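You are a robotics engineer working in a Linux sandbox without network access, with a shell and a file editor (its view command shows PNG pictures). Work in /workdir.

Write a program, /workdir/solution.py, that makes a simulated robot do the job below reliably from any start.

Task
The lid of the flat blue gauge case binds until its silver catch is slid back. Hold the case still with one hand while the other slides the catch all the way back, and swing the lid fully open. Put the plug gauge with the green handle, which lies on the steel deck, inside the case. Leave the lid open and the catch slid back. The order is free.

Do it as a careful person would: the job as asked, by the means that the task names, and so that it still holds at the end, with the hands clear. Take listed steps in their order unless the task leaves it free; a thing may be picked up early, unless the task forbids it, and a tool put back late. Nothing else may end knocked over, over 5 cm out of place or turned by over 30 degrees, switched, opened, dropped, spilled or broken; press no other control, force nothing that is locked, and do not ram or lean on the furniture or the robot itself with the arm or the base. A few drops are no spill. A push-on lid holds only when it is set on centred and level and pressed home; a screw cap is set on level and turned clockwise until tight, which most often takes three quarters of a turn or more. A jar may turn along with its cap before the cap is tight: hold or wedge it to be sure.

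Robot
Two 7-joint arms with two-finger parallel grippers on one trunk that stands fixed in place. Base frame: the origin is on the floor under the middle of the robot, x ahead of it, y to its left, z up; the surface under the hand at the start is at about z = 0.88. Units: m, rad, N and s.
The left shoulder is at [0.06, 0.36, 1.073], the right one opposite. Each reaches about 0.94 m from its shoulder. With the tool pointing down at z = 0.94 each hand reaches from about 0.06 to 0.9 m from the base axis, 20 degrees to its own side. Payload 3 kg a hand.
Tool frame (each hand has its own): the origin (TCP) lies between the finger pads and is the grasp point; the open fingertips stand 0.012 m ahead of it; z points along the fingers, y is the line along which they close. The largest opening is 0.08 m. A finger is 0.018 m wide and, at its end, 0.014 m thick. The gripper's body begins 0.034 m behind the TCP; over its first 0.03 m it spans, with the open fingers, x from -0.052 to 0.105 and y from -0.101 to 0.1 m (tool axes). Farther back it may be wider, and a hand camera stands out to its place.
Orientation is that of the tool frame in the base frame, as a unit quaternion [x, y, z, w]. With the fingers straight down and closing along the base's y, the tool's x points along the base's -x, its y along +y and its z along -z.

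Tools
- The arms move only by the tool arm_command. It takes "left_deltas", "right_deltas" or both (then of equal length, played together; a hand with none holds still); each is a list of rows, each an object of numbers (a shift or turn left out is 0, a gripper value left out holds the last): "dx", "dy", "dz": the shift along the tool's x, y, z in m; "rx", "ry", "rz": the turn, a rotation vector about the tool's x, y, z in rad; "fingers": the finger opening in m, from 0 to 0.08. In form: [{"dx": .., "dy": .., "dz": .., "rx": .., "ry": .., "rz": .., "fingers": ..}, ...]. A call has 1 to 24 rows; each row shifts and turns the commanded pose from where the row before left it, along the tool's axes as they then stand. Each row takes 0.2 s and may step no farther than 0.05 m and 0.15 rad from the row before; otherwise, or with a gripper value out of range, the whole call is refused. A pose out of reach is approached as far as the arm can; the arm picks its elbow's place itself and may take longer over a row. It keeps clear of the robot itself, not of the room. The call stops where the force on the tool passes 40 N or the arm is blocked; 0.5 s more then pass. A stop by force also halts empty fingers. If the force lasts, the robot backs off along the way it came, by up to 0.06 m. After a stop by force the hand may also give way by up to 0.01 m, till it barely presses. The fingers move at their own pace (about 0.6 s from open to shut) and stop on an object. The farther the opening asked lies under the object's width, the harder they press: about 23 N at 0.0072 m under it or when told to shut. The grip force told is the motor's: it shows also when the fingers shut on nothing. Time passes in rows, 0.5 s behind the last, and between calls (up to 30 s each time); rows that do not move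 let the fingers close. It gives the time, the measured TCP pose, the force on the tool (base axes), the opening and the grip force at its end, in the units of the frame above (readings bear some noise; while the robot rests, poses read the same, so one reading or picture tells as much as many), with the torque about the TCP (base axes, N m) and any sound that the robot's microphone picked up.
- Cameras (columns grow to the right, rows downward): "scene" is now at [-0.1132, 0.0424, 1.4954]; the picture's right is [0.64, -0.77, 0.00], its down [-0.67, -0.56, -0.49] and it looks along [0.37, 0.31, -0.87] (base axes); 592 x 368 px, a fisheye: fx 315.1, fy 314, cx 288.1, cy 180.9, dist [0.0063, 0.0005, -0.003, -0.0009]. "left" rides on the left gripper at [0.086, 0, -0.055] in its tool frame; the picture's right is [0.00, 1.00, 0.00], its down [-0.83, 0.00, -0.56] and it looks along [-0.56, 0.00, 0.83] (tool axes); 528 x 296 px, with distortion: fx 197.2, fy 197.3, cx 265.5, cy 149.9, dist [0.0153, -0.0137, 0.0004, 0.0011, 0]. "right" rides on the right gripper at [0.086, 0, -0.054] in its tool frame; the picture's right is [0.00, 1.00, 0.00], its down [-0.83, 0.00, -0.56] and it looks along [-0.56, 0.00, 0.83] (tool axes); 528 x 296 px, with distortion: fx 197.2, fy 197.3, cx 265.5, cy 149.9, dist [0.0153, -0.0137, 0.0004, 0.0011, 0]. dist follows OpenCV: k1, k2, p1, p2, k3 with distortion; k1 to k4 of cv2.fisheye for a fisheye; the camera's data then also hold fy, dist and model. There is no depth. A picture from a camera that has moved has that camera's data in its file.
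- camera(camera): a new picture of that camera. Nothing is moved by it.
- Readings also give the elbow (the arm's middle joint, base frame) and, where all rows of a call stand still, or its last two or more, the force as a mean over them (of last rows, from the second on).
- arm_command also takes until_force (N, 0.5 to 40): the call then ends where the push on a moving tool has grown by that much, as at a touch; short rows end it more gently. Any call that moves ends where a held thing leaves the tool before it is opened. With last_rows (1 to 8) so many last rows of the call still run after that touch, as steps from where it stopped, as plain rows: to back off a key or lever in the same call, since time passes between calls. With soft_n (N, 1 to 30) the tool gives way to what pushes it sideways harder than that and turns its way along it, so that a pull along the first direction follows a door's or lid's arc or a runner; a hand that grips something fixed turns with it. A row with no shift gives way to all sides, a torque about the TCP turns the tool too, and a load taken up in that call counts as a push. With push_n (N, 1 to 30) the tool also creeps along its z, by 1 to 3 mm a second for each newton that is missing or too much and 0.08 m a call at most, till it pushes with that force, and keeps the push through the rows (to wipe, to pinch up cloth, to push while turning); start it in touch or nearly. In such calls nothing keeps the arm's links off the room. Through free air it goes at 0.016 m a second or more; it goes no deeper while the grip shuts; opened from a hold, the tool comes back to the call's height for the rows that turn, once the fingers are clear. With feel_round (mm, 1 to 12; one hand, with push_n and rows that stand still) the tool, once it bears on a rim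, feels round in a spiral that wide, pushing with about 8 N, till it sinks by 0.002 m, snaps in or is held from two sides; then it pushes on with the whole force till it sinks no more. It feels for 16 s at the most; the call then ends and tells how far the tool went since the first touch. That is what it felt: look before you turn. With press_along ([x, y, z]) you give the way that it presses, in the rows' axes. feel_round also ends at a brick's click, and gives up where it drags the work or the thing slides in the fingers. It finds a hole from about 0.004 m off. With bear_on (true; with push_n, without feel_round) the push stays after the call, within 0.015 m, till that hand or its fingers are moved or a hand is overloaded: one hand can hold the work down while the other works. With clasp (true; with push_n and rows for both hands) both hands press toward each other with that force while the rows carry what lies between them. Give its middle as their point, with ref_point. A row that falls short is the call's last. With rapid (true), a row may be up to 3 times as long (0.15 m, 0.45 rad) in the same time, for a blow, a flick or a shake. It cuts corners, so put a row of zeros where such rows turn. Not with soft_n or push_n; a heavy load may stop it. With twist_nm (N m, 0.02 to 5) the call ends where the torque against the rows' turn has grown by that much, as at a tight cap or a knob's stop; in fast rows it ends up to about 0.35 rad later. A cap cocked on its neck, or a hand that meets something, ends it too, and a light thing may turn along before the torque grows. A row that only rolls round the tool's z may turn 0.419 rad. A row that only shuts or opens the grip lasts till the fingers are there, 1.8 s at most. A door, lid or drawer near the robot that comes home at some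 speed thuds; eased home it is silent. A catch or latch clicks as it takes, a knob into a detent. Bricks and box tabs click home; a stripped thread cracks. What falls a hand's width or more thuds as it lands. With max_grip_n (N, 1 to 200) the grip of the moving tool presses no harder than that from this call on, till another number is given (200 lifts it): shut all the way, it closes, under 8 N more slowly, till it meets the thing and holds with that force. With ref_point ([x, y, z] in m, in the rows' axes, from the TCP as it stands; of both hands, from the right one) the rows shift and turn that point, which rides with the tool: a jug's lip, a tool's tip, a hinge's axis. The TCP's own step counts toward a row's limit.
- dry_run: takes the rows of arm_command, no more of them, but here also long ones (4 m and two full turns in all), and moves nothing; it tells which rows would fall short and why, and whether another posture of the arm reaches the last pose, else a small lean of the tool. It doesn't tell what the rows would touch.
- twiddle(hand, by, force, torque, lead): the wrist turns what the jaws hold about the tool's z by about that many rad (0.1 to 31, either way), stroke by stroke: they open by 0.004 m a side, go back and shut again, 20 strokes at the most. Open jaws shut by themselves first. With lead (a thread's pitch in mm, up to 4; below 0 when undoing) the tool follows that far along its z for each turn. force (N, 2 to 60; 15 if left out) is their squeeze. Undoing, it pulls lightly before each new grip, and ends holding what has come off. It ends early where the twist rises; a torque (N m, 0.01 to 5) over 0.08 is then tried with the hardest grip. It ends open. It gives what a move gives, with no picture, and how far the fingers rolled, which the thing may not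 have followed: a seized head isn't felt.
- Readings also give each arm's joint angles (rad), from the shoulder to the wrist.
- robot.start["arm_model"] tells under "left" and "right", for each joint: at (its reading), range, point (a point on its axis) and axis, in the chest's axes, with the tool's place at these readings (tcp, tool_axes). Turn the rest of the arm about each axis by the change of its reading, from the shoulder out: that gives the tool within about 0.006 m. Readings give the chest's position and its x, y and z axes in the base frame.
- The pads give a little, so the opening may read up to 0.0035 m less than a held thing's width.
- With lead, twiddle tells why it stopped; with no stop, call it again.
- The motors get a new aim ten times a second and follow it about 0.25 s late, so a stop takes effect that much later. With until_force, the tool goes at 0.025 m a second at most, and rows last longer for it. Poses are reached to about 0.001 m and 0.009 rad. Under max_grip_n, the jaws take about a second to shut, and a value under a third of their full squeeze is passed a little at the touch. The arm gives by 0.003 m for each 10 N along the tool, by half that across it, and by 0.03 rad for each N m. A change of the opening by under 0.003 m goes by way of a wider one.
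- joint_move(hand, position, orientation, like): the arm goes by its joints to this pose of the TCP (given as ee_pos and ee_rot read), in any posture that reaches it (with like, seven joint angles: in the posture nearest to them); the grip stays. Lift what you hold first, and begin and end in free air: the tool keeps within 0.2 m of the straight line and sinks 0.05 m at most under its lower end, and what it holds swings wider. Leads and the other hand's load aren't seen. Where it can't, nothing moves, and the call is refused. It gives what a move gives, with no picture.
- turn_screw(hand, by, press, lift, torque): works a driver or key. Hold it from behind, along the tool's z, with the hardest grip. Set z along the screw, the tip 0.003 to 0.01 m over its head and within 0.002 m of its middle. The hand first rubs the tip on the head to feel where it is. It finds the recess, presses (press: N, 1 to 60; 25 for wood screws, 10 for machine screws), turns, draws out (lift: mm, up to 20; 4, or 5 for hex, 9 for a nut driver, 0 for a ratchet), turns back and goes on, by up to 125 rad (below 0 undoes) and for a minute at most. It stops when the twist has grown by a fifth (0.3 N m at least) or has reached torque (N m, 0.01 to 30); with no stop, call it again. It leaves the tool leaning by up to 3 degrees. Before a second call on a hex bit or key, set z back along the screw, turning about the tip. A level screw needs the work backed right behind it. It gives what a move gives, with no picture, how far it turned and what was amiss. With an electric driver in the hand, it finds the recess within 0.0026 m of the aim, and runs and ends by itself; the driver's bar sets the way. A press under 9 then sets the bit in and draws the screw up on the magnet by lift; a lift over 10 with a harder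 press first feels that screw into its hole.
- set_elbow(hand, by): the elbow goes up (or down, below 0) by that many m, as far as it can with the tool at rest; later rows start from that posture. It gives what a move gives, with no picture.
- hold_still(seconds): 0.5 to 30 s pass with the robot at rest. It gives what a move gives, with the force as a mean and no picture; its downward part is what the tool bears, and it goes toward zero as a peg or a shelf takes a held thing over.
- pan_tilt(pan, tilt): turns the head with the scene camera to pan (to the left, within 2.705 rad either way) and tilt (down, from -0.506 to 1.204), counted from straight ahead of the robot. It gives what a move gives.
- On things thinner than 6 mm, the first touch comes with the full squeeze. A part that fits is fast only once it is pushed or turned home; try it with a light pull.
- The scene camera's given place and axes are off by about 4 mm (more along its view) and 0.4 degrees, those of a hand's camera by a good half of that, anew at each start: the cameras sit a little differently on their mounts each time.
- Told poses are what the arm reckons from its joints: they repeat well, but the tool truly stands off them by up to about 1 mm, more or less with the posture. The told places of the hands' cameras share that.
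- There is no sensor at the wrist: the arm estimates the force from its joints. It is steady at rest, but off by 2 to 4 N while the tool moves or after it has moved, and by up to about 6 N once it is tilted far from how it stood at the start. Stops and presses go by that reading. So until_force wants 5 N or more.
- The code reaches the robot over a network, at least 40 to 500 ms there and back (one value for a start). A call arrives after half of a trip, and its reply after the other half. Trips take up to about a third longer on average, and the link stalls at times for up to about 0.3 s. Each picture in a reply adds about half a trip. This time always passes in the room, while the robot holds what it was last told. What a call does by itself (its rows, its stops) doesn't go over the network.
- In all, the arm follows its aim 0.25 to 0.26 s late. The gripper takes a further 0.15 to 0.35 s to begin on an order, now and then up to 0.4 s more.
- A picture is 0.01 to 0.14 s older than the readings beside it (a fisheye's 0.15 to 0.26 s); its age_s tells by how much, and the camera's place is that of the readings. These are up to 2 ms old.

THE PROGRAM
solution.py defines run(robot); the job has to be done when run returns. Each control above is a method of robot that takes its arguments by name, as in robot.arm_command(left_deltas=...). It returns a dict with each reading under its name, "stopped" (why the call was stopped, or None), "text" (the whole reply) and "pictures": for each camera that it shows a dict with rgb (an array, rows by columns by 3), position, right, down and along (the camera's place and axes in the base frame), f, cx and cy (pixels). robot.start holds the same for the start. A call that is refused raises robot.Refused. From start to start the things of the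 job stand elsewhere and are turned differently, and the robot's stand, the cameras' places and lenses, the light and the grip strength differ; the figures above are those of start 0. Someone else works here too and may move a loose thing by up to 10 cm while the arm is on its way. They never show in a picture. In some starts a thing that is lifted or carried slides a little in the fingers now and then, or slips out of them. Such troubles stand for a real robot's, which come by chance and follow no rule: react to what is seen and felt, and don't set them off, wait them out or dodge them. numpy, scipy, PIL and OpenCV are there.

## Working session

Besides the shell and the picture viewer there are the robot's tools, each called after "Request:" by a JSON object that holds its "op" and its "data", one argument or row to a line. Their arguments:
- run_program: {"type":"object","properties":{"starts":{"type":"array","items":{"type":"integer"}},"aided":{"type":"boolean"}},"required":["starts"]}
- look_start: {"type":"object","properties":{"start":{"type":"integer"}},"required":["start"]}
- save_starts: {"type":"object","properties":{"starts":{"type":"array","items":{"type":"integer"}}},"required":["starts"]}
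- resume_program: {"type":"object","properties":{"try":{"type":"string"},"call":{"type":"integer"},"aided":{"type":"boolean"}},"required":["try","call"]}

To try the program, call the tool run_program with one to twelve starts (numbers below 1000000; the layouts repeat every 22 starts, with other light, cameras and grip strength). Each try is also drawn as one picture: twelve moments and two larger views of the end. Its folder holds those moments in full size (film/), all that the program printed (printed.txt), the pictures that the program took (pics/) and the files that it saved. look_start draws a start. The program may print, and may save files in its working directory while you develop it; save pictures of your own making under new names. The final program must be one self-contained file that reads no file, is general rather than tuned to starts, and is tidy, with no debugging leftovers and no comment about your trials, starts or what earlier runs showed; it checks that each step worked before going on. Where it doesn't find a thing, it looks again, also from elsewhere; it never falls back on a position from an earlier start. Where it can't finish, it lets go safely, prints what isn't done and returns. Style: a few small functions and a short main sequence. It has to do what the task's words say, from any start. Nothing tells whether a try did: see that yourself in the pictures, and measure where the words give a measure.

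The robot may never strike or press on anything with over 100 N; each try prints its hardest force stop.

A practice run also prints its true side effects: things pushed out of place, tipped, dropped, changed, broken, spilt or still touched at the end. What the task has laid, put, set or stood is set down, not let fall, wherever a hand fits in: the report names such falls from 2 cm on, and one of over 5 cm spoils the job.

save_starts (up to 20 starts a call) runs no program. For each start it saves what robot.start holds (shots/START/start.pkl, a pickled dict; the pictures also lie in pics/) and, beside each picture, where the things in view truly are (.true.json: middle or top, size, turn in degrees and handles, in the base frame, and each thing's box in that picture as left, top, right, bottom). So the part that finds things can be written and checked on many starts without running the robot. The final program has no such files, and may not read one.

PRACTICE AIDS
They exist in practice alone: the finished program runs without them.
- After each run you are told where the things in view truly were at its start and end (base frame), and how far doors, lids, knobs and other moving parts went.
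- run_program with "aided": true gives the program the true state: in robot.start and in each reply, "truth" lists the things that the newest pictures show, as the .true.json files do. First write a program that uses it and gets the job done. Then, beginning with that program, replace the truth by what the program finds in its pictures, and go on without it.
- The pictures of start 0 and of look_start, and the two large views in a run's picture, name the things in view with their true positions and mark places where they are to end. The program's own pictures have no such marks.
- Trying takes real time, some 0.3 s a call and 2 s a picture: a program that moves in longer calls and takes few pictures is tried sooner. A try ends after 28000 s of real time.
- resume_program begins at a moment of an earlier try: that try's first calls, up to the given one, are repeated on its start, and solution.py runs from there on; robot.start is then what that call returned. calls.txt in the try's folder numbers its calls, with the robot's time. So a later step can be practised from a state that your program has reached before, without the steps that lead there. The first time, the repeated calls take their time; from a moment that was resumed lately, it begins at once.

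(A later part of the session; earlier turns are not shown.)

Request:
{"op": "run_program", "data": {
  "starts": [20022,20023,20024,20025,20027,20029,20031,20032,20033,20035,20037,20039]
}}

```text
start 20022: the program ran to its end; ended at 127 s after 68 calls; force stops 0; side effects: none; picture: runs/046_start20022/film.png
truly, at the start (base frame, m): blue gauge case middle [0.495, -0.184, 0.894], turned -165.0 degrees; gauge case catch middle [0.427, -0.202, 0.905], slid to 0.0 (shut 0.0, open 0.022); gauge case lid middle [0.494, -0.185, 0.913], turned to -0.0 degrees (shut 0.0, open 105.0); green plug gauge middle [0.609, 0.236, 0.887], turned 11.0 degrees
truly, at the end (base frame, m): blue gauge case middle [0.497, -0.181, 0.894], turned -168.0 degrees; gauge case catch middle [0.424, -0.175, 0.905], slid to 0.022 (shut 0.0, open 0.022); gauge case lid middle [0.582, -0.164, 0.971], turned to 105.0 degrees (shut 0.0, open 105.0); green plug gauge middle [0.492, -0.135, 0.89], turned 72.0 degrees; belt emergency stop middle [0.505, 0.64, 0.961], slid to 0.0 (shut 0.0, open 0.008); belt speed dial middle [0.595, 0.64, 0.946], turned to 0.0 degrees (shut -90.0, open 90.0); right lane switch middle [0.595, 0.735, 0.943], turned to 0.0 degrees (shut -45.0, open 45.0)
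truly, parts that move: gauge case catch slides from 0 (shut) to 22 (open) mm: 0 at the start, 0 to 22 on the way, 22 at the end; gauge case lid turns from 0 (shut) to 105 (open) degrees: -0 at the start, -0 to 105 on the way, 105 at the end; belt emergency stop slides from 0 (shut) to 8 (open) mm: 0 at the start, 0 to 0 on the way, 0 at the end; belt speed dial turns from -90 (shut) to 90 (open) degrees: 0 at the start, 0 to 0 on the way, 0 at the end; right lane switch turns from -45 (shut) to 45 (open) degrees: 0 at the start, 0 to 0 on the way, 0 at the end
Done.

start 20023: the program ran to its end; ended at 145 s after 80 calls; force stops 0; side effects: none; picture: runs/046_start20023/film.png
truly, at the start (base frame, m): blue gauge case middle [0.46, -0.063, 0.894], turned 101.0 degrees; gauge case catch middle [0.447, 0.006, 0.905], slid to 0.0 (shut 0.0, open 0.022); gauge case lid middle [0.459, -0.062, 0.913], turned to -0.0 degrees (shut 0.0, open 105.0); green plug gauge middle [0.484, 0.082, 0.887], turned 125.0 degrees; empty graphite tray middle [0.718, -0.22, 0.883], turned -180.0 degrees
truly, at the end (base frame, m): blue gauge case middle [0.466, -0.066, 0.894], turned 99.0 degrees; gauge case catch middle [0.477, 0.006, 0.905], slid to 0.022 (shut 0.0, open 0.022); gauge case lid middle [0.479, -0.152, 0.971], turned to 104.7 degrees (shut 0.0, open 105.0); green plug gauge middle [0.425, -0.084, 0.89], turned 40.0 degrees; belt emergency stop middle [0.405, 0.64, 0.961], slid to 0.0 (shut 0.0, open 0.008); belt speed dial middle [0.495, 0.64, 0.946], turned to 0.0 degrees (shut -90.0, open 90.0); right lane switch middle [0.495, 0.735, 0.943], turned to 0.0 degrees (shut -45.0, open 45.0); left lane switch middle [0.495, 0.815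, 0.943], turned to 0.0 degrees (shut -45.0, open 45.0)
truly, parts that move: gauge case catch slides from 0 (shut) to 22 (open) mm: 0 at the start, 0 to 22 on the way, 22 at the end; gauge case lid turns from 0 (shut) to 105 (open) degrees: -0 at the start, -0 to 104.7 on the way, 104.7 at the end; belt emergency stop slides from 0 (shut) to 8 (open) mm: 0 at the start, 0 to 0 on the way, 0 at the end; belt speed dial turns from -90 (shut) to 90 (open) degrees: 0 at the start, 0 to 0 on the way, 0 at the end; right lane switch turns from -45 (shut) to 45 (open) degrees: 0 at the start, 0 to 0 on the way, 0 at the end; left lane switch turns from -45 (shut) to 45 (open) degrees: 0 at the start, 0 to 0 on the way, 0 at the end
stow_gauge: the gauge has moved
Done.

start 20024: the program ran to its end; ended at 214 s after 99 calls; force stops 0; side effects: none; picture: runs/046_start20024/film.png
truly, at the start (base frame, m): blue gauge case middle [0.547, -0.09, 0.894], turned 143.0 degrees; gauge case catch middle [0.491, -0.048, 0.905], slid to 0.0 (shut 0.0, open 0.022); gauge case lid middle [0.546, -0.09, 0.913], turned to -0.0 degrees (shut 0.0, open 105.0); green plug gauge middle [0.62, 0.336, 0.887], turned -2.0 degrees; empty graphite tray middle [0.818, -0.22, 0.883], turned -180.0 degrees
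truly, at the end (base frame, m): blue gauge case middle [0.557, -0.096, 0.894], turned 143.0 degrees; gauge case catch middle [0.515, -0.036, 0.905], slid to 0.022 (shut 0.0, open 0.022); gauge case lid middle [0.626, -0.149, 0.971], turned to 105.0 degrees (shut 0.0, open 105.0); green plug gauge middle [0.588, -0.07, 0.89], turned 22.0 degrees; belt emergency stop middle [0.505, 0.64, 0.961], slid to 0.0 (shut 0.0, open 0.008); belt speed dial middle [0.595, 0.64, 0.946], turned to 0.0 degrees (shut -90.0, open 90.0); right lane switch middle [0.595, 0.735, 0.943], turned to 0.0 degrees (shut -45.0, open 45.0)
truly, parts that move: gauge case catch slides from 0 (shut) to 22 (open) mm: 0 at the start, 0 to 22 on the way, 22 at the end; gauge case lid turns from 0 (shut) to 105 (open) degrees: -0 at the start, -0 to 105 on the way, 105 at the end; belt emergency stop slides from 0 (shut) to 8 (open) mm: 0 at the start, 0 to 0 on the way, 0 at the end; belt speed dial turns from -90 (shut) to 90 (open) degrees: 0 at the start, 0 to 0 on the way, 0 at the end; right lane switch turns from -45 (shut) to 45 (open) degrees: 0 at the start, 0 to 0 on the way, 0 at the end; left lane switch turns from -45 (shut) to 45 (open) degrees: 0 at the start, 0 to 0 on the way, 0 at the end
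stow_gauge: the gauge has moved
stow_gauge: stopped in row 10 (left hand): the held thing left the tool; the commanded pose is now the measured one
Done.

start 20025: the program ran to its end; ended at 246 s after 118 calls; force stops 0; side effects: none; picture: runs/046_start20025/film.png
truly, at the start (base frame, m): blue gauge case middle [0.488, -0.029, 0.894], turned 113.0 degrees; gauge case catch middle [0.46, 0.035, 0.905], slid to 0.0 (shut 0.0, open 0.022); gauge case lid middle [0.486, -0.028, 0.913], turned to -0.0 degrees (shut 0.0, open 105.0); green plug gauge middle [0.543, 0.563, 0.887], turned 19.0 degrees; belt emergency stop middle [0.505, 0.69, 0.961], slid to 0.0 (shut 0.0, open 0.008); belt speed dial middle [0.595, 0.69, 0.946], turned to 0.0 degrees (shut -90.0, open 90.0)
truly, at the end (base frame, m): blue gauge case middle [0.493, -0.038, 0.894], turned 112.0 degrees; gauge case lid middle [0.525, -0.118, 0.971], turned to 104.9 degrees (shut 0.0, open 105.0); green plug gauge middle [0.537, -0.034, 0.89], turned -8.0 degrees; belt emergency stop middle [0.505, 0.69, 0.961], slid to 0.0 (shut 0.0, open 0.008); belt speed dial middle [0.595, 0.69, 0.946], turned to 0.0 degrees (shut -90.0, open 90.0); right lane switch middle [0.595, 0.785, 0.943], turned to 0.0 degrees (shut -45.0, open 45.0)
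truly, parts that move: gauge case catch slides from 0 (shut) to 22 (open) mm: 0 at the start, 0 to 22 on the way, 22 at the end; gauge case lid turns from 0 (shut) to 105 (open) degrees: -0 at the start, -0 to 104.9 on the way, 104.9 at the end; belt emergency stop slides from 0 (shut) to 8 (open) mm: 0 at the start, 0 to 0 on the way, 0 at the end; belt speed dial turns from -90 (shut) to 90 (open) degrees: 0 at the start, 0 to 0 on the way, 0 at the end; right lane switch turns from -45 (shut) to 45 (open) degrees: 0 at the start, 0 to 0 on the way, 0 at the end; left lane switch turns from -45 (shut) to 45 (open) degrees: 0 at the start, 0 to 0 on the way, 0 at the end
stow_gauge: stopped in row 9 (left hand): the held thing left the tool; the commanded pose is now the measured one
stow_gauge: stopped in row 22 (left hand): the held thing left the tool; the commanded pose is now the measured one
stow_gauge: the gauge has moved
Done.

start 20027: the program ran to its end; ended at 138 s after 68 calls; force stops 0; side effects: none; picture: runs/046_start20027/film.png
truly, at the start (base frame, m): blue gauge case middle [0.595, -0.098, 0.894], turned -179.0 degrees; gauge case catch middle [0.525, -0.1, 0.905], slid to 0.0 (shut 0.0, open 0.022); gauge case lid middle [0.594, -0.099, 0.913], turned to -0.0 degrees (shut 0.0, open 105.0); green plug gauge middle [0.633, 0.187, 0.887], turned 151.0 degrees; empty graphite tray middle [0.818, -0.17, 0.883], turned -180.0 degrees
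truly, at the end (base frame, m): blue gauge case middle [0.605, -0.094, 0.894], turned 178.0 degrees; gauge case catch middle [0.536, -0.069, 0.905], slid to 0.022 (shut 0.0, open 0.022); gauge case lid middle [0.691, -0.099, 0.971], turned to 105.0 degrees (shut 0.0, open 105.0); green plug gauge middle [0.618, -0.058, 0.89], turned -123.0 degrees; belt emergency stop middle [0.505, 0.69, 0.961], slid to 0.0 (shut 0.0, open 0.008); belt speed dial middle [0.595, 0.69, 0.946], turned to 0.0 degrees (shut -90.0, open 90.0); right lane switch middle [0.595, 0.785, 0.943], turned to 0.0 degrees (shut -45.0, open 45.0)
truly, parts that move: gauge case catch slides from 0 (shut) to 22 (open) mm: 0 at the start, 0 to 22 on the way, 22 at the end; gauge case lid turns from 0 (shut) to 105 (open) degrees: -0 at the start, -0 to 105 on the way, 105 at the end; belt emergency stop slides from 0 (shut) to 8 (open) mm: 0 at the start, 0 to 0 on the way, 0 at the end; belt speed dial turns from -90 (shut) to 90 (open) degrees: 0 at the start, 0 to 0 on the way, 0 at the end; right lane switch turns from -45 (shut) to 45 (open) degrees: 0 at the start, 0 to 0 on the way, 0 at the end
Done.

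start 20029: the program ran to its end; ended at 131 s after 69 calls; force stops 0; side effects: none; picture: runs/046_start20029/film.png
truly, at the start (base frame, m): blue gauge case middle [0.46, -0.189, 0.894], turned 114.0 degrees; gauge case catch middle [0.431, -0.125, 0.905], slid to 0.0 (shut 0.0, open 0.022); gauge case lid middle [0.458, -0.188, 0.913], turned to -0.0 degrees (shut 0.0, open 105.0); green plug gauge middle [0.424, 0.15, 0.887], turned 166.0 degrees; pressed iron ring middle [0.96, 0.13, 0.888], turned -140.0 degrees; pressed iron ring middle [0.96, 0.08, 0.888], turned -80.0 degrees; empty graphite tray middle [0.768, -0.17, 0.883], turned -180.0 degrees; pressed iron ring middle [1.0, 0.08, 0.888], turned -100.0 degrees; part-filled graphite tray middle [1.0, 0.08, 0.883], turned -175.0 degrees
truly, at the end (base frame, m): blue gauge case middle [0.465, -0.197, 0.894], turned 114.0 degrees; gauge case catch middle [0.457, -0.124, 0.905], slid to 0.022 (shut 0.0, open 0.022); gauge case lid middle [0.499, -0.277, 0.971], turned to 104.9 degrees (shut 0.0, open 105.0); green plug gauge middle [0.507, -0.186, 0.89], turned -7.0 degrees; belt emergency stop middle [0.455, 0.69, 0.961], slid to 0.0 (shut 0.0, open 0.008); belt speed dial middle [0.545, 0.69, 0.946], turned to 0.0 degrees (shut -90.0, open 90.0); right lane switch middle [0.545, 0.785, 0.943], turned to 0.0 degrees (shut -45.0, open 45.0)
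truly, parts that move: gauge case catch slides from 0 (shut) to 22 (open) mm: 0 at the start, 0 to 22 on the way, 22 at the end; gauge case lid turns from 0 (shut) to 105 (open) degrees: -0 at the start, -0 to 104.9 on the way, 104.9 at the end; belt emergency stop slides from 0 (shut) to 8 (open) mm: 0 at the start, 0 to 0 on the way, 0 at the end; belt speed dial turns from -90 (shut) to 90 (open) degrees: 0 at the start, 0 to 0 on the way, 0 at the end; right lane switch turns from -45 (shut) to 45 (open) degrees: 0 at the start, 0 to 0 on the way, 0 at the end
Done.

start 20031: the program ran to its end; ended at 155 s after 92 calls; force stops 0; side effects: none; picture: runs/046_start20031/film.png
truly, at the start (base frame, m): blue gauge case middle [0.518, -0.03, 0.894], turned 108.0 degrees; gauge case catch middle [0.496, 0.036, 0.905], slid to 0.0 (shut 0.0, open 0.022); gauge case lid middle [0.517, -0.029, 0.913], turned to -0.0 degrees (shut 0.0, open 105.0); green plug gauge middle [0.47, 0.226, 0.887], turned -13.0 degrees; empty graphite tray middle [0.818, -0.12, 0.883], turned -180.0 degrees
truly, at the end (base frame, m): blue gauge case middle [0.525, -0.034, 0.894], turned 105.0 degrees; gauge case catch middle [0.528, 0.039, 0.905], slid to 0.022 (shut 0.0, open 0.022); gauge case lid middle [0.546, -0.118, 0.971], turned to 105.0 degrees (shut 0.0, open 105.0); green plug gauge middle [0.568, -0.031, 0.89], turned -13.0 degrees; belt emergency stop middle [0.505, 0.74, 0.961], slid to 0.0 (shut 0.0, open 0.008); belt speed dial middle [0.595, 0.74, 0.946], turned to 0.0 degrees (shut -90.0, open 90.0)
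truly, parts that move: gauge case catch slides from 0 (shut) to 22 (open) mm: 0 at the start, 0 to 22 on the way, 22 at the end; gauge case lid turns from 0 (shut) to 105 (open) degrees: -0 at the start, -0 to 105 on the way, 105 at the end; belt emergency stop slides from 0 (shut) to 8 (open) mm: 0 at the start, 0 to 0 on the way, 0 at the end; belt speed dial turns from -90 (shut) to 90 (open) degrees: 0 at the start, 0 to 0 on the way, 0 at the end
slide_catch: the catch is not all the way back
Done.

start 20032: the program ran to its end; ended at 142 s after 70 calls; force stops 0; side effects: none; picture: runs/046_start20032/film.png
truly, at the start (base frame, m): blue gauge case middle [0.436, -0.38, 0.894], turned 135.0 degrees; gauge case catch middle [0.387, -0.331, 0.905], slid to 0.0 (shut 0.0, open 0.022); gauge case lid middle [0.435, -0.38, 0.913], turned to -0.0 degrees (shut 0.0, open 105.0); green plug gauge middle [0.39, -0.002, 0.887], turned -77.0 degrees; empty graphite tray middle [0.768, -0.17, 0.883], turned -180.0 degrees
truly, at the end (base frame, m): blue gauge case middle [0.448, -0.389, 0.894], turned 134.0 degrees; gauge case catch middle [0.415, -0.324, 0.905], slid to 0.022 (shut 0.0, open 0.022); gauge case lid middle [0.508, -0.451, 0.972], turned to 104.5 degrees (shut 0.0, open 105.0); green plug gauge middle [0.486, -0.37, 0.89], turned -168.0 degrees; belt emergency stop middle [0.455, 0.69, 0.961], slid to 0.0 (shut 0.0, open 0.008); belt speed dial middle [0.545, 0.69, 0.946], turned to 0.0 degrees (shut -90.0, open 90.0); red plug gauge middle [0.429, -0.369, 0.89], turned 134.0 degrees; right lane switch middle [0.545, 0.785, 0.943], turned to 0.0 degrees (shut -45.0, open 45.0)
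truly, parts that move: gauge case catch slides from 0 (shut) to 22 (open) mm: 0 at the start, 0 to 22 on the way, 22 at the end; gauge case lid turns from 0 (shut) to 105 (open) degrees: -0 at the start, -0 to 104.5 on the way, 104.5 at the end; belt emergency stop slides from 0 (shut) to 8 (open) mm: 0 at the start, 0 to 0 on the way, 0 at the end; belt speed dial turns from -90 (shut) to 90 (open) degrees: 0 at the start, 0 to 0 on the way, 0 at the end; right lane switch turns from -45 (shut) to 45 (open) degrees: 0 at the start, 0 to 0 on the way, 0 at the end
Done.

start 20033: the program ran to its end; ended at 152 s after 82 calls; force stops 0; side effects: none; picture: runs/046_start20033/film.png
truly, at the start (base frame, m): blue gauge case middle [0.461, -0.099, 0.894], turned -2.0 degrees; gauge case catch middle [0.531, -0.101, 0.905], slid to 0.0 (shut 0.0, open 0.022); gauge case lid middle [0.462, -0.098, 0.913], turned to -0.0 degrees (shut 0.0, open 105.0); green plug gauge middle [0.528, 0.17, 0.887], turned 168.0 degrees; empty graphite tray middle [0.818, -0.22, 0.883], turned -180.0 degrees
truly, at the end (base frame, m): blue gauge case middle [0.45, -0.102, 0.894], turned -2.0 degrees; gauge case catch middle [0.519, -0.126, 0.905], slid to 0.022 (shut 0.0, open 0.022); gauge case lid middle [0.364, -0.097, 0.971], turned to 104.5 degrees (shut 0.0, open 105.0); green plug gauge middle [0.437, -0.061, 0.89], turned 119.0 degrees; belt emergency stop middle [0.505, 0.64, 0.961], slid to 0.0 (shut 0.0, open 0.008); belt speed dial middle [0.595, 0.64, 0.946], turned to 0.0 degrees (shut -90.0, open 90.0); right lane switch middle [0.595, 0.735, 0.943], turned to 0.0 degrees (shut -45.0, open 45.0)
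truly, parts that move: gauge case catch slides from 0 (shut) to 22 (open) mm: 0 at the start, 0 to 22 on the way, 22 at the end; gauge case lid turns from 0 (shut) to 105 (open) degrees: -0 at the start, -0 to 104.5 on the way, 104.5 at the end; belt emergency stop slides from 0 (shut) to 8 (open) mm: 0 at the start, 0 to 0 on the way, 0 at the end; belt speed dial turns from -90 (shut) to 90 (open) degrees: 0 at the start, 0 to 0 on the way, 0 at the end; right lane switch turns from -45 (shut) to 45 (open) degrees: 0 at the start, 0 to 0 on the way, 0 at the end
stow_gauge: the gauge has moved
Done.

start 20035: the program ran to its end; ended at 147 s after 71 calls; force stops 0; side effects: none; picture: runs/046_start20035/film.png
truly, at the start (base frame, m): blue gauge case middle [0.515, -0.317, 0.894], turned -154.0 degrees; gauge case catch middle [0.452, -0.348, 0.905], slid to 0.0 (shut 0.0, open 0.022); gauge case lid middle [0.514, -0.319, 0.913], turned to -0.0 degrees (shut 0.0, open 105.0); green plug gauge middle [0.5, 0.216, 0.887], turned -62.0 degrees
truly, at the end (base frame, m): blue gauge case middle [0.521, -0.311, 0.894], turned -157.0 degrees; gauge case catch middle [0.448, -0.318, 0.905], slid to 0.022 (shut 0.0, open 0.022); gauge case lid middle [0.601, -0.279, 0.971], turned to 104.9 degrees (shut 0.0, open 105.0); green plug gauge middle [0.512, -0.268, 0.89], turned 81.0 degrees; belt emergency stop middle [0.455, 0.64, 0.961], slid to 0.0 (shut 0.0, open 0.008); belt speed dial middle [0.545, 0.64, 0.946], turned to 0.0 degrees (shut -90.0, open 90.0); right lane switch middle [0.545, 0.735, 0.943], turned to 0.0 degrees (shut -45.0, open 45.0); red plug gauge middle [0.496, -0.323, 0.89], turned -157.0 degrees; left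 lane switch middle [0.545, 0.815, 0.943], turned to 0.0 degrees (shut -45.0, open 45.0)
truly, parts that move: gauge case catch slides from 0 (shut) to 22 (open) mm: 0 at the start, 0 to 22 on the way, 22 at the end; gauge case lid turns from 0 (shut) to 105 (open) degrees: -0 at the start, -0 to 104.9 on the way, 104.9 at the end; belt emergency stop slides from 0 (shut) to 8 (open) mm: 0 at the start, 0 to 0 on the way, 0 at the end; belt speed dial turns from -90 (shut) to 90 (open) degrees: 0 at the start, 0 to 0 on the way, 0 at the end; right lane switch turns from -45 (shut) to 45 (open) degrees: 0 at the start, 0 to 0 on the way, 0 at the end; left lane switch turns from -45 (shut) to 45 (open) degrees: 0 at the start, 0 to 0 on the way, 0 at the end
Done.

start 20037: the program ran to its end; ended at 126 s after 69 calls; force stops 0; side effects: none; picture: runs/046_start20037/film.png
truly, at the start (base frame, m): blue gauge case middle [0.455, -0.124, 0.894], turned -159.0 degrees; gauge case catch middle [0.39, -0.149, 0.905], slid to 0.0 (shut 0.0, open 0.022); gauge case lid middle [0.454, -0.125, 0.913], turned to -0.0 degrees (shut 0.0, open 105.0); green plug gauge middle [0.49, 0.192, 0.887], turned 44.0 degrees; empty graphite tray middle [0.768, -0.22, 0.883], turned -180.0 degrees
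truly, at the end (base frame, m): blue gauge case middle [0.464, -0.119, 0.894], turned -160.0 degrees; gauge case catch middle [0.391, -0.123, 0.905], slid to 0.022 (shut 0.0, open 0.022); gauge case lid middle [0.546, -0.091, 0.971], turned to 105.0 degrees (shut 0.0, open 105.0); green plug gauge middle [0.456, -0.083, 0.89], turned 79.0 degrees; belt emergency stop middle [0.455, 0.64, 0.961], slid to 0.0 (shut 0.0, open 0.008); belt speed dial middle [0.545, 0.64, 0.946], turned to 0.0 degrees (shut -90.0, open 90.0); right lane switch middle [0.545, 0.735, 0.943], turned to 0.0 degrees (shut -45.0, open 45.0); left lane switch middle [0.545, 0.815, 0.943], turned to 0.0 degrees (shut -45.0, open 45.0)
truly, parts that move: gauge case catch slides from 0 (shut) to 22 (open) mm: 0 at the start, 0 to 22 on the way, 22 at the end; gauge case lid turns from 0 (shut) to 105 (open) degrees: -0 at the start, -0 to 105 on the way, 105 at the end; belt emergency stop slides from 0 (shut) to 8 (open) mm: 0 at the start, 0 to 0 on the way, 0 at the end; belt speed dial turns from -90 (shut) to 90 (open) degrees: 0 at the start, 0 to 0 on the way, 0 at the end; right lane switch turns from -45 (shut) to 45 (open) degrees: 0 at the start, 0 to 0 on the way, 0 at the end; left lane switch turns from -45 (shut) to 45 (open) degrees: 0 at the start, 0 to 0 on the way, 0 at the end
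Done.

start 20039: the program ran to its end; ended at 134 s after 68 calls; force stops 0; side effects: none; picture: runs/046_start20039/film.png
truly, at the start (base frame, m): blue gauge case middle [0.415, -0.223, 0.894], turned -4.0 degrees; gauge case catch middle [0.485, -0.228, 0.905], slid to 0.0 (shut 0.0, open 0.022); gauge case lid middle [0.416, -0.222, 0.913], turned to -0.0 degrees (shut 0.0, open 105.0); green plug gauge middle [0.417, 0.256, 0.887], turned 9.0 degrees
truly, at the end (base frame, m): blue gauge case middle [0.404, -0.224, 0.894], turned -5.0 degrees; gauge case catch middle [0.471, -0.252, 0.905], slid to 0.022 (shut 0.0, open 0.022); gauge case lid middle [0.318, -0.215, 0.972], turned to 104.5 degrees (shut 0.0, open 105.0); green plug gauge middle [0.398, -0.179, 0.89], turned -64.0 degrees; belt emergency stop middle [0.455, 0.64, 0.961], slid to 0.0 (shut 0.0, open 0.008); belt speed dial middle [0.545, 0.64, 0.946], turned to 0.0 degrees (shut -90.0, open 90.0); right lane switch middle [0.545, 0.735, 0.943], turned to 0.0 degrees (shut -45.0, open 45.0); left lane switch middle [0.545, 0.815, 0.943], turned to 0.0 degrees (shut -45.0, open 45.0)
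truly, parts that move: gauge case catch slides from 0 (shut) to 22 (open) mm: 0 at the start, 0 to 22 on the way, 22 at the end; gauge case lid turns from 0 (shut) to 105 (open) degrees: -0 at the start, -0 to 104.5 on the way, 104.5 at the end; belt emergency stop slides from 0 (shut) to 8 (open) mm: 0 at the start, 0 to 0 on the way, 0 at the end; belt speed dial turns from -90 (shut) to 90 (open) degrees: 0 at the start, 0 to 0 on the way, 0 at the end; right lane switch turns from -45 (shut) to 45 (open) degrees: 0 at the start, 0 to 0 on the way, 0 at the end; left lane switch turns from -45 (shut) to 45 (open) degrees: 0 at the start, 0 to 0 on the way, 0 at the end
Done.
```

Request:
{"op": "run_program", "data": {
  "starts": [20020,20021,20026,20028,20030,20034,20036,20038,20040,20041,20055,20061]
}}

```text
start 20020: the program ran to its end; ended at 135 s after 69 calls; force stops 0; side effects: none; picture: runs/047_start20020/film.png
truly, at the start (base frame, m): blue gauge case middle [0.465, 0.109, 0.894], turned -106.0 degrees; gauge case catch middle [0.446, 0.042, 0.905], slid to 0.0 (shut 0.0, open 0.022); gauge case lid middle [0.465, 0.108, 0.913], turned to -0.0 degrees (shut 0.0, open 105.0); green plug gauge middle [0.534, 0.398, 0.887], turned 35.0 degrees; belt emergency stop middle [0.455, 0.69, 0.961], slid to 0.0 (shut 0.0, open 0.008); belt speed dial middle [0.545, 0.69, 0.946], turned to 0.0 degrees (shut -90.0, open 90.0); right lane switch middle [0.545, 0.785, 0.943], turned to 0.0 degrees (shut -45.0, open 45.0)
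truly, at the end (base frame, m): blue gauge case middle [0.465, 0.113, 0.894], turned -108.0 degrees; gauge case catch middle [0.423, 0.053, 0.905], slid to 0.022 (shut 0.0, open 0.022); gauge case lid middle [0.492, 0.195, 0.971], turned to 105.0 degrees (shut 0.0, open 105.0); green plug gauge middle [0.503, 0.101, 0.89], turned -167.0 degrees; belt emergency stop middle [0.455, 0.69, 0.961], slid to 0.0 (shut 0.0, open 0.008); belt speed dial middle [0.545, 0.69, 0.946], turned to 0.0 degrees (shut -90.0, open 90.0); right lane switch middle [0.545, 0.785, 0.943], turned to 0.0 degrees (shut -45.0, open 45.0)
truly, parts that move: gauge case catch slides from 0 (shut) to 22 (open) mm: 0 at the start, 0 to 22 on the way, 22 at the end; gauge case lid turns from 0 (shut) to 105 (open) degrees: -0 at the start, -0 to 105 on the way, 105 at the end; belt emergency stop slides from 0 (shut) to 8 (open) mm: 0 at the start, 0 to 0 on the way, 0 at the end; belt speed dial turns from -90 (shut) to 90 (open) degrees: 0 at the start, 0 to 0 on the way, 0 at the end; right lane switch turns from -45 (shut) to 45 (open) degrees: 0 at the start, 0 to 0 on the way, 0 at the end
Done.

start 20021: the program ran to its end; ended at 204 s after 100 calls; force stops 0; side effects: none; picture: runs/047_start20021/film.png
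truly, at the start (base frame, m): blue gauge case middle [0.522, -0.135, 0.894], turned 8.0 degrees; gauge case catch middle [0.591, -0.126, 0.905], slid to 0.0 (shut 0.0, open 0.022); gauge case lid middle [0.523, -0.134, 0.913], turned to -0.0 degrees (shut 0.0, open 105.0); green plug gauge middle [0.619, 0.474, 0.887], turned -171.0 degrees; empty graphite tray middle [0.768, -0.12, 0.883], turned -180.0 degrees
truly, at the end (base frame, m): blue gauge case middle [0.512, -0.137, 0.894], turned 7.0 degrees; gauge case catch middle [0.584, -0.151, 0.905], slid to 0.022 (shut 0.0, open 0.022); gauge case lid middle [0.426, -0.146, 0.971], turned to 105.0 degrees (shut 0.0, open 105.0); green plug gauge middle [0.496, -0.099, 0.89], turned -52.0 degrees; belt emergency stop middle [0.455, 0.74, 0.961], slid to 0.0 (shut 0.0, open 0.008); belt speed dial middle [0.545, 0.74, 0.946], turned to 0.0 degrees (shut -90.0, open 90.0); right lane switch middle [0.545, 0.835, 0.943], turned to 0.0 degrees (shut -45.0, open 45.0)
truly, parts that move: gauge case catch slides from 0 (shut) to 22 (open) mm: 0 at the start, 0 to 22 on the way, 22 at the end; gauge case lid turns from 0 (shut) to 105 (open) degrees: -0 at the start, -0 to 105 on the way, 105 at the end; belt emergency stop slides from 0 (shut) to 8 (open) mm: 0 at the start, 0 to 0 on the way, 0 at the end; belt speed dial turns from -90 (shut) to 90 (open) degrees: 0 at the start, 0 to 0 on the way, 0 at the end; right lane switch turns from -45 (shut) to 45 (open) degrees: 0 at the start, 0 to 0 on the way, 0 at the end; left lane switch turns from -45 (shut) to 45 (open) degrees: 0 at the start, 0 to 0 on the way, 0 at the end
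free_gauge: the gauge lay in a tight spot
stow_gauge: stopped in row 21 (left hand): the held thing left the tool; the commanded pose is now the measured one
Done.

start 20026: the program ran to its end; ended at 123 s after 69 calls; force stops 0; side effects: none; picture: runs/047_start20026/film.png
truly, at the start (base frame, m): blue gauge case middle [0.543, -0.186, 0.894], turned 121.0 degrees; gauge case catch middle [0.508, -0.126, 0.905], slid to 0.0 (shut 0.0, open 0.022); gauge case lid middle [0.542, -0.185, 0.913], turned to -0.0 degrees (shut 0.0, open 105.0); green plug gauge middle [0.534, 0.1, 0.887], turned -69.0 degrees; empty graphite tray middle [0.818, -0.12, 0.883], turned -180.0 degrees
truly, at the end (base frame, m): blue gauge case middle [0.551, -0.195, 0.894], turned 120.0 degrees; gauge case catch middle [0.535, -0.124, 0.905], slid to 0.022 (shut 0.0, open 0.022); gauge case lid middle [0.594, -0.27, 0.971], turned to 105.0 degrees (shut 0.0, open 105.0); green plug gauge middle [0.594, -0.181, 0.89], turned 0.0 degrees; belt emergency stop middle [0.505, 0.74, 0.961], slid to 0.0 (shut 0.0, open 0.008); belt speed dial middle [0.595, 0.74, 0.946], turned to 0.0 degrees (shut -90.0, open 90.0)
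truly, parts that move: gauge case catch slides from 0 (shut) to 22 (open) mm: 0 at the start, 0 to 22 on the way, 22 at the end; gauge case lid turns from 0 (shut) to 105 (open) degrees: -0 at the start, -0 to 105 on the way, 105 at the end; belt emergency stop slides from 0 (shut) to 8 (open) mm: 0 at the start, 0 to 0 on the way, 0 at the end; belt speed dial turns from -90 (shut) to 90 (open) degrees: 0 at the start, 0 to 0 on the way, 0 at the end
Done.

start 20028: the program ran to its end; ended at 172 s after 81 calls; force stops 0; side effects: none; picture: runs/047_start20028/film.png
truly, at the start (base frame, m): blue gauge case middle [0.433, 0.2, 0.894], turned -129.0 degrees; gauge case catch middle [0.389, 0.146, 0.905], slid to 0.0 (shut 0.0, open 0.022); gauge case lid middle [0.433, 0.199, 0.913], turned to -0.0 degrees (shut 0.0, open 105.0); green plug gauge middle [0.608, 0.166, 0.887], turned 145.0 degrees; belt emergency stop middle [0.455, 0.74, 0.961], slid to 0.0 (shut 0.0, open 0.008); empty graphite tray middle [0.768, -0.12, 0.883], turned -180.0 degrees
truly, at the end (base frame, m): blue gauge case middle [0.44, 0.21, 0.894], turned -129.0 degrees; gauge case catch middle [0.379, 0.17, 0.905], slid to 0.022 (shut 0.0, open 0.022); gauge case lid middle [0.495, 0.277, 0.971], turned to 105.0 degrees (shut 0.0, open 105.0); green plug gauge middle [0.479, 0.188, 0.89], turned 172.0 degrees; belt emergency stop middle [0.455, 0.74, 0.961], slid to 0.0 (shut 0.0, open 0.008); belt speed dial middle [0.545, 0.74, 0.946], turned to 0.0 degrees (shut -90.0, open 90.0); right lane switch middle [0.545, 0.835, 0.943], turned to 0.0 degrees (shut -45.0, open 45.0)
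truly, parts that move: gauge case catch slides from 0 (shut) to 22 (open) mm: 0 at the start, 0 to 22 on the way, 22 at the end; gauge case lid turns from 0 (shut) to 105 (open) degrees: -0 at the start, -0 to 105 on the way, 105 at the end; belt emergency stop slides from 0 (shut) to 8 (open) mm: 0 at the start, 0 to 0 on the way, 0 at the end; belt speed dial turns from -90 (shut) to 90 (open) degrees: 0 at the start, 0 to 0 on the way, 0 at the end; right lane switch turns from -45 (shut) to 45 (open) degrees: 0 at the start, 0 to 0 on the way, 0 at the end
free_gauge: the gauge lay in a tight spot
Done.

start 20030: the program ran to its end; ended at 149 s after 80 calls; force stops 0; side effects: none; picture: runs/047_start20030/film.png
truly, at the start (base frame, m): blue gauge case middle [0.475, -0.029, 0.894], turned 35.0 degrees; gauge case catch middle [0.532, 0.012, 0.905], slid to 0.0 (shut 0.0, open 0.022); gauge case lid middle [0.475, -0.027, 0.913], turned to -0.0 degrees (shut 0.0, open 105.0); green plug gauge middle [0.517, 0.187, 0.887], turned 77.0 degrees; empty graphite tray middle [0.718, -0.12, 0.883], turned -180.0 degrees
truly, at the end (base frame, m): blue gauge case middle [0.472, -0.034, 0.894], turned 34.0 degrees; gauge case catch middle [0.542, -0.013, 0.905], slid to 0.022 (shut 0.0, open 0.022); gauge case lid middle [0.401, -0.082, 0.972], turned to 104.4 degrees (shut 0.0, open 105.0); green plug gauge middle [0.439, -0.002, 0.89], turned -24.0 degrees; belt emergency stop middle [0.405, 0.74, 0.961], slid to 0.0 (shut 0.0, open 0.008); belt speed dial middle [0.495, 0.74, 0.946], turned to 0.0 degrees (shut -90.0, open 90.0); right lane switch middle [0.495, 0.835, 0.943], turned to 0.0 degrees (shut -45.0, open 45.0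)
truly, parts that move: gauge case catch slides from 0 (shut) to 22 (open) mm: 0 at the start, 0 to 22 on the way, 22 at the end; gauge case lid turns from 0 (shut) to 105 (open) degrees: -0 at the start, -0 to 104.4 on the way, 104.4 at the end; belt emergency stop slides from 0 (shut) to 8 (open) mm: 0 at the start, 0 to 0 on the way, 0 at the end; belt speed dial turns from -90 (shut) to 90 (open) degrees: 0 at the start, 0 to 0 on the way, 0 at the end; right lane switch turns from -45 (shut) to 45 (open) degrees: 0 at the start, 0 to 0 on the way, 0 at the end
stow_gauge: the gauge has moved
Done.

start 20034: the program ran to its end; ended at 139 s after 81 calls; force stops 0; side effects: none; picture: runs/047_start20034/film.png
truly, at the start (base frame, m): blue gauge case middle [0.446, -0.189, 0.894], turned 84.0 degrees; gauge case catch middle [0.453, -0.12, 0.905], slid to 0.0 (shut 0.0, open 0.022); gauge case lid middle [0.445, -0.188, 0.913], turned to -0.0 degrees (shut 0.0, open 105.0); green plug gauge middle [0.472, 0.279, 0.887], turned -165.0 degrees
truly, at the end (base frame, m): blue gauge case middle [0.45, -0.194, 0.894], turned 82.0 degrees; gauge case catch middle [0.481, -0.128, 0.905], slid to 0.022 (shut 0.0, open 0.022); gauge case lid middle [0.437, -0.28, 0.971], turned to 105.0 degrees (shut 0.0, open 105.0); green plug gauge middle [0.408, -0.199, 0.89], turned -157.0 degrees; belt emergency stop middle [0.405, 0.64, 0.961], slid to 0.0 (shut 0.0, open 0.008); belt speed dial middle [0.495, 0.64, 0.946], turned to 0.0 degrees (shut -90.0, open 90.0); right lane switch middle [0.495, 0.735, 0.943], turned to 0.0 degrees (shut -45.0, open 45.0); left lane switch middle [0.495, 0.815, 0.943], turned to 0.0 degrees (shut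 -45.0, open 45.0)
truly, parts that move: gauge case catch slides from 0 (shut) to 22 (open) mm: 0 at the start, 0 to 22 on the way, 22 at the end; gauge case lid turns from 0 (shut) to 105 (open) degrees: -0 at the start, -0 to 105 on the way, 105 at the end; belt emergency stop slides from 0 (shut) to 8 (open) mm: 0 at the start, 0 to 0 on the way, 0 at the end; belt speed dial turns from -90 (shut) to 90 (open) degrees: 0 at the start, 0 to 0 on the way, 0 at the end; right lane switch turns from -45 (shut) to 45 (open) degrees: 0 at the start, 0 to 0 on the way, 0 at the end; left lane switch turns from -45 (shut) to 45 (open) degrees: 0 at the start, 0 to 0 on the way, 0 at the end
stow_gauge: the gauge has moved
Done.

start 20036: the program ran to its end; ended at 151 s after 86 calls; force stops 0; side effects: none; picture: runs/047_start20036/film.png
truly, at the start (base frame, m): blue gauge case middle [0.479, -0.051, 0.894], turned 23.0 degrees; gauge case catch middle [0.543, -0.023, 0.905], slid to 0.0 (shut 0.0, open 0.022); gauge case lid middle [0.48, -0.05, 0.913], turned to -0.0 degrees (shut 0.0, open 105.0); green plug gauge middle [0.537, 0.216, 0.887], turned 172.0 degrees; empty graphite tray middle [0.718, -0.12, 0.883], turned -180.0 degrees
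truly, at the end (base frame, m): blue gauge case middle [0.474, -0.056, 0.894], turned 21.0 degrees; gauge case catch middle [0.548, -0.052, 0.905], slid to 0.022 (shut 0.0, open 0.022); gauge case lid middle [0.393, -0.086, 0.971], turned to 105.0 degrees (shut 0.0, open 105.0); green plug gauge middle [0.447, -0.021, 0.89], turned -38.0 degrees; belt emergency stop middle [0.405, 0.74, 0.961], slid to 0.0 (shut 0.0, open 0.008); belt speed dial middle [0.495, 0.74, 0.946], turned to 0.0 degrees (shut -90.0, open 90.0); right lane switch middle [0.495, 0.835, 0.943], turned to 0.0 degrees (shut -45.0, open 45.0)
truly, parts that move: gauge case catch slides from 0 (shut) to 22 (open) mm: 0 at the start, 0 to 22 on the way, 22 at the end; gauge case lid turns from 0 (shut) to 105 (open) degrees: -0 at the start, -0 to 105 on the way, 105 at the end; belt emergency stop slides from 0 (shut) to 8 (open) mm: 0 at the start, 0 to 0 on the way, 0 at the end; belt speed dial turns from -90 (shut) to 90 (open) degrees: 0 at the start, 0 to 0 on the way, 0 at the end; right lane switch turns from -45 (shut) to 45 (open) degrees: 0 at the start, 0 to 0 on the way, 0 at the end
stow_gauge: stopped in row 7 (left hand): the held thing left the tool; the commanded pose is now the measured one
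Done.

start 20038: the program ran to its end; ended at 177 s after 99 calls; force stops 0; side effects: none; picture: runs/047_start20038/film.png
truly, at the start (base frame, m): blue gauge case middle [0.451, -0.104, 0.894], turned 83.0 degrees; gauge case catch middle [0.46, -0.035, 0.905], slid to 0.0 (shut 0.0, open 0.022); gauge case lid middle [0.45, -0.103, 0.913], turned to -0.0 degrees (shut 0.0, open 105.0); green plug gauge middle [0.49, 0.044, 0.887], turned 54.0 degrees; pressed iron ring middle [0.91, 0.13, 0.888], turned -140.0 degrees; pressed iron ring middle [0.91, 0.08, 0.888], turned -80.0 degrees; pressed iron ring middle [0.95, 0.13, 0.888], turned -160.0 degrees; pressed iron ring middle [0.95, 0.08, 0.888], turned -100.0 degrees; part-filled graphite tray middle [0.95, 0.08, 0.883], turned -175.0 degrees; empty graphite tray middle [0.718, -0.17, 0.883], turned -180.0 degrees; pressed iron ring middle [0.99, 0.13, 0.888], turned -180.0 degrees; pressed iron ring middle [0.99, 0.08, 0.888], turned -120.0 degrees
truly, at the end (base frame, m): blue gauge case middle [0.453, -0.113, 0.894], turned 82.0 degrees; gauge case catch middle [0.485, -0.047, 0.905], slid to 0.022 (shut 0.0, open 0.022); gauge case lid middle [0.44, -0.198, 0.971], turned to 105.0 degrees (shut 0.0, open 105.0); green plug gauge middle [0.413, -0.113, 0.89], turned -158.0 degrees; belt emergency stop middle [0.405, 0.69, 0.961], slid to 0.0 (shut 0.0, open 0.008); belt speed dial middle [0.495, 0.69, 0.946], turned to 0.0 degrees (shut -90.0, open 90.0); right lane switch middle [0.495, 0.785, 0.943], turned to 0.0 degrees (shut -45.0, open 45.0); left lane switch middle [0.495, 0.865, 0.943], turned to 0.0 degrees (shut -45.0, open 45.0)
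truly, parts that move: gauge case catch slides from 0 (shut) to 22 (open) mm: 0 at the start, 0 to 22 on the way, 22 at the end; gauge case lid turns from 0 (shut) to 105 (open) degrees: -0 at the start, -0 to 105 on the way, 105 at the end; belt speed dial turns from -90 (shut) to 90 (open) degrees: 0 at the start, 0 to 0 on the way, 0 at the end; belt emergency stop slides from 0 (shut) to 8 (open) mm: 0 at the start, 0 to 0 on the way, 0 at the end; right lane switch turns from -45 (shut) to 45 (open) degrees: 0 at the start, 0 to 0 on the way, 0 at the end; left lane switch turns from -45 (shut) to 45 (open) degrees: 0 at the start, 0 to 0 on the way, 0 at the end
stow_gauge: the gauge has moved
stow_gauge: stopped in row 8 (left hand): the held thing left the tool; the commanded pose is now the measured one
Done.

start 20040: the program ran to its end; ended at 126 s after 68 calls; force stops 0; side effects: none; picture: runs/047_start20040/film.png
truly, at the start (base frame, m): blue gauge case middle [0.444, -0.129, 0.894], turned 178.0 degrees; gauge case catch middle [0.374, -0.126, 0.905], slid to 0.0 (shut 0.0, open 0.022); gauge case lid middle [0.443, -0.13, 0.913], turned to -0.0 degrees (shut 0.0, open 105.0); green plug gauge middle [0.47, 0.136, 0.887], turned -138.0 degrees; empty graphite tray middle [0.718, -0.22, 0.883], turned -180.0 degrees
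truly, at the end (base frame, m): blue gauge case middle [0.452, -0.128, 0.894], turned 176.0 degrees; gauge case catch middle [0.384, -0.102, 0.905], slid to 0.022 (shut 0.0, open 0.022); gauge case lid middle [0.538, -0.134, 0.971], turned to 105.0 degrees (shut 0.0, open 105.0); green plug gauge middle [0.467, -0.088, 0.89], turned -125.0 degrees; belt emergency stop middle [0.405, 0.64, 0.961], slid to 0.0 (shut 0.0, open 0.008); belt speed dial middle [0.495, 0.64, 0.946], turned to 0.0 degrees (shut -90.0, open 90.0); right lane switch middle [0.495, 0.735, 0.943], turned to 0.0 degrees (shut -45.0, open 45.0); left lane switch middle [0.495, 0.815, 0.943], turned to 0.0 degrees (shut -45.0, open 45.0)
truly, parts that move: gauge case catch slides from 0 (shut) to 22 (open) mm: 0 at the start, 0 to 22 on the way, 22 at the end; gauge case lid turns from 0 (shut) to 105 (open) degrees: -0 at the start, -0 to 105 on the way, 105 at the end; belt emergency stop slides from 0 (shut) to 8 (open) mm: 0 at the start, 0 to 0 on the way, 0 at the end; belt speed dial turns from -90 (shut) to 90 (open) degrees: 0 at the start, 0 to 0 on the way, 0 at the end; right lane switch turns from -45 (shut) to 45 (open) degrees: 0 at the start, 0 to 0 on the way, 0 at the end; left lane switch turns from -45 (shut) to 45 (open) degrees: 0 at the start, 0 to 0 on the way, 0 at the end
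Done.

start 20041: the program ran to its end; ended at 123 s after 68 calls; force stops 0; side effects: none; picture: runs/047_start20041/film.png
truly, at the start (base frame, m): blue gauge case middle [0.535, -0.328, 0.894], turned 82.0 degrees; gauge case catch middle [0.544, -0.259, 0.905], slid to 0.0 (shut 0.0, open 0.022); gauge case lid middle [0.534, -0.327, 0.913], turned to -0.0 degrees (shut 0.0, open 105.0); green plug gauge middle [0.478, 0.025, 0.887], turned -170.0 degrees; empty graphite tray middle [0.768, -0.17, 0.883], turned -180.0 degrees
truly, at the end (base frame, m): blue gauge case middle [0.536, -0.339, 0.894], turned 81.0 degrees; gauge case catch middle [0.568, -0.273, 0.905], slid to 0.022 (shut 0.0, open 0.022); gauge case lid middle [0.522, -0.424, 0.971], turned to 104.8 degrees (shut 0.0, open 105.0); green plug gauge middle [0.494, -0.339, 0.89], turned 22.0 degrees; belt emergency stop middle [0.455, 0.69, 0.961], slid to 0.0 (shut 0.0, open 0.008); belt speed dial middle [0.545, 0.69, 0.946], turned to 0.0 degrees (shut -90.0, open 90.0); right lane switch middle [0.545, 0.785, 0.943], turned to 0.0 degrees (shut -45.0, open 45.0)
truly, parts that move: gauge case catch slides from 0 (shut) to 22 (open) mm: 0 at the start, 0 to 22 on the way, 22 at the end; gauge case lid turns from 0 (shut) to 105 (open) degrees: -0 at the start, -0 to 104.8 on the way, 104.8 at the end; belt emergency stop slides from 0 (shut) to 8 (open) mm: 0 at the start, 0 to 0 on the way, 0 at the end; belt speed dial turns from -90 (shut) to 90 (open) degrees: 0 at the start, 0 to 0 on the way, 0 at the end; right lane switch turns from -45 (shut) to 45 (open) degrees: 0 at the start, 0 to 0 on the way, 0 at the end
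Done.

start 20055: the program ran to its end; ended at 186 s after 98 calls; force stops 0; side effects: none; picture: runs/047_start20055/film.png
truly, at the start (base frame, m): blue gauge case middle [0.461, -0.099, 0.894], turned -2.0 degrees; gauge case catch middle [0.531, -0.101, 0.905], slid to 0.0 (shut 0.0, open 0.022); gauge case lid middle [0.462, -0.098, 0.913], turned to -0.0 degrees (shut 0.0, open 105.0); green plug gauge middle [0.528, 0.17, 0.887], turned 168.0 degrees; empty graphite tray middle [0.818, -0.22, 0.883], turned -180.0 degrees; pressed iron ring middle [1.01, 0.08, 0.888], turned -140.0 degrees
truly, at the end (base frame, m): blue gauge case middle [0.454, -0.1, 0.894], turned -1.0 degrees; gauge case catch middle [0.523, -0.124, 0.905], slid to 0.022 (shut 0.0, open 0.022); gauge case lid middle [0.368, -0.097, 0.972], turned to 104.5 degrees (shut 0.0, open 105.0); green plug gauge middle [0.444, -0.06, 0.89], turned 120.0 degrees; belt emergency stop middle [0.505, 0.64, 0.961], slid to 0.0 (shut 0.0, open 0.008); belt speed dial middle [0.595, 0.64, 0.946], turned to 0.0 degrees (shut -90.0, open 90.0); right lane switch middle [0.595, 0.735, 0.943], turned to 0.0 degrees (shut -45.0, open 45.0)
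truly, parts that move: gauge case catch slides from 0 (shut) to 22 (open) mm: 0 at the start, 0 to 22 on the way, 22 at the end; gauge case lid turns from 0 (shut) to 105 (open) degrees: -0 at the start, -0 to 104.5 on the way, 104.5 at the end; belt emergency stop slides from 0 (shut) to 8 (open) mm: 0 at the start, 0 to 0 on the way, 0 at the end; belt speed dial turns from -90 (shut) to 90 (open) degrees: 0 at the start, 0 to 0 on the way, 0 at the end; right lane switch turns from -45 (shut) to 45 (open) degrees: 0 at the start, 0 to 0 on the way, 0 at the end
stow_gauge: the gauge has moved
stow_gauge: stopped in row 15 (right hand): the held thing left the tool; the commanded pose is now the measured one
Done.

start 20061: the program ran to its end; ended at 155 s after 81 calls; force stops 0; side effects: none; picture: runs/047_start20061/film.png
truly, at the start (base frame, m): blue gauge case middle [0.415, -0.223, 0.894], turned -4.0 degrees; gauge case catch middle [0.485, -0.228, 0.905], slid to 0.0 (shut 0.0, open 0.022); gauge case lid middle [0.416, -0.222, 0.913], turned to -0.0 degrees (shut 0.0, open 105.0); green plug gauge middle [0.417, 0.256, 0.887], turned 9.0 degrees
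truly, at the end (base frame, m): blue gauge case middle [0.4, -0.225, 0.894], turned -6.0 degrees; gauge case catch middle [0.468, -0.254, 0.905], slid to 0.022 (shut 0.0, open 0.022); gauge case lid middle [0.315, -0.215, 0.971], turned to 104.7 degrees (shut 0.0, open 105.0); green plug gauge middle [0.397, -0.18, 0.89], turned -64.0 degrees; belt emergency stop middle [0.455, 0.64, 0.961], slid to 0.0 (shut 0.0, open 0.008); belt speed dial middle [0.545, 0.64, 0.946], turned to 0.0 degrees (shut -90.0, open 90.0); right lane switch middle [0.545, 0.735, 0.943], turned to 0.0 degrees (shut -45.0, open 45.0); left lane switch middle [0.545, 0.815, 0.943], turned to 0.0 degrees (shut -45.0, open 45.0)
truly, parts that move: gauge case catch slides from 0 (shut) to 22 (open) mm: 0 at the start, 0 to 22 on the way, 22 at the end; gauge case lid turns from 0 (shut) to 105 (open) degrees: -0 at the start, -0 to 104.7 on the way, 104.7 at the end; belt emergency stop slides from 0 (shut) to 8 (open) mm: 0 at the start, 0 to 0 on the way, 0 at the end; belt speed dial turns from -90 (shut) to 90 (open) degrees: 0 at the start, 0 to 0 on the way, 0 at the end; right lane switch turns from -45 (shut) to 45 (open) degrees: 0 at the start, 0 to 0 on the way, 0 at the end; left lane switch turns from -45 (shut) to 45 (open) degrees: 0 at the start, 0 to 0 on the way, 0 at the end
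stow_gauge: the gauge has moved
Done.
```

```bash
cd /workdir; python3 - <<'E'
import glob, numpy as np, cv2
tiles=[]
for d in sorted(glob.glob('runs/046_*')+glob.glob('runs/047_*')):
    f=sorted(glob.glob(d+'/pics/*_left.png')+glob.glob(d+'/pics/*_right.png'), key=lambda s:int(s.split('/')[-1][:3]))[-1]
    im=cv2.imread(f); h,w=im.shape[:2]
    c=cv2.resize(im[:int(h*0.75), w//2-110:w//2+110],(240,240),interpolation=cv2.INTER_CUBIC)
    cv2.putText(c,d[-5:],(3,18),0,0.6,(0,255,255),2); tiles.append(c)
cv2.imwrite('pics/ends_046_047.png',np.vstack([np.hstack(tiles[i:i+6]) for i in range(0,24,6)]))
E
cmp solution.py runs/047_start20061/solution.py && cmp solution.py runs/046_start20022/solution.py && echo same; grep -nE "open\(|pickle|truth|json|TR\b|imwrite|sleep" solution.py; grep -n "print(" solution.py; cat runs/04[67]_*/printed.txt | cut -c1-28 | sed 's/row .*//' | sort | uniq -c; grep -l "left the tool" runs/04[67]_*/printed.txt | wc -l
```

```text
same
393:def is_open(case):
685:        check(match > 0.72 and is_open(case), "the lid is not fully open")
722:        if not is_open(self.case):
733:        check(is_open(self.case), "the lid did not stay open")
744:                print(f"{action.__name__}: {trouble}")
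757:    print(f"Not done: {undone}." if undone else "Done.")
     24 Done.
      2 free_gauge: the gauge lay in
      1 slide_catch: the catch is no
      7 stow_gauge: stopped in 
      9 stow_gauge: the gauge has mo
6
```

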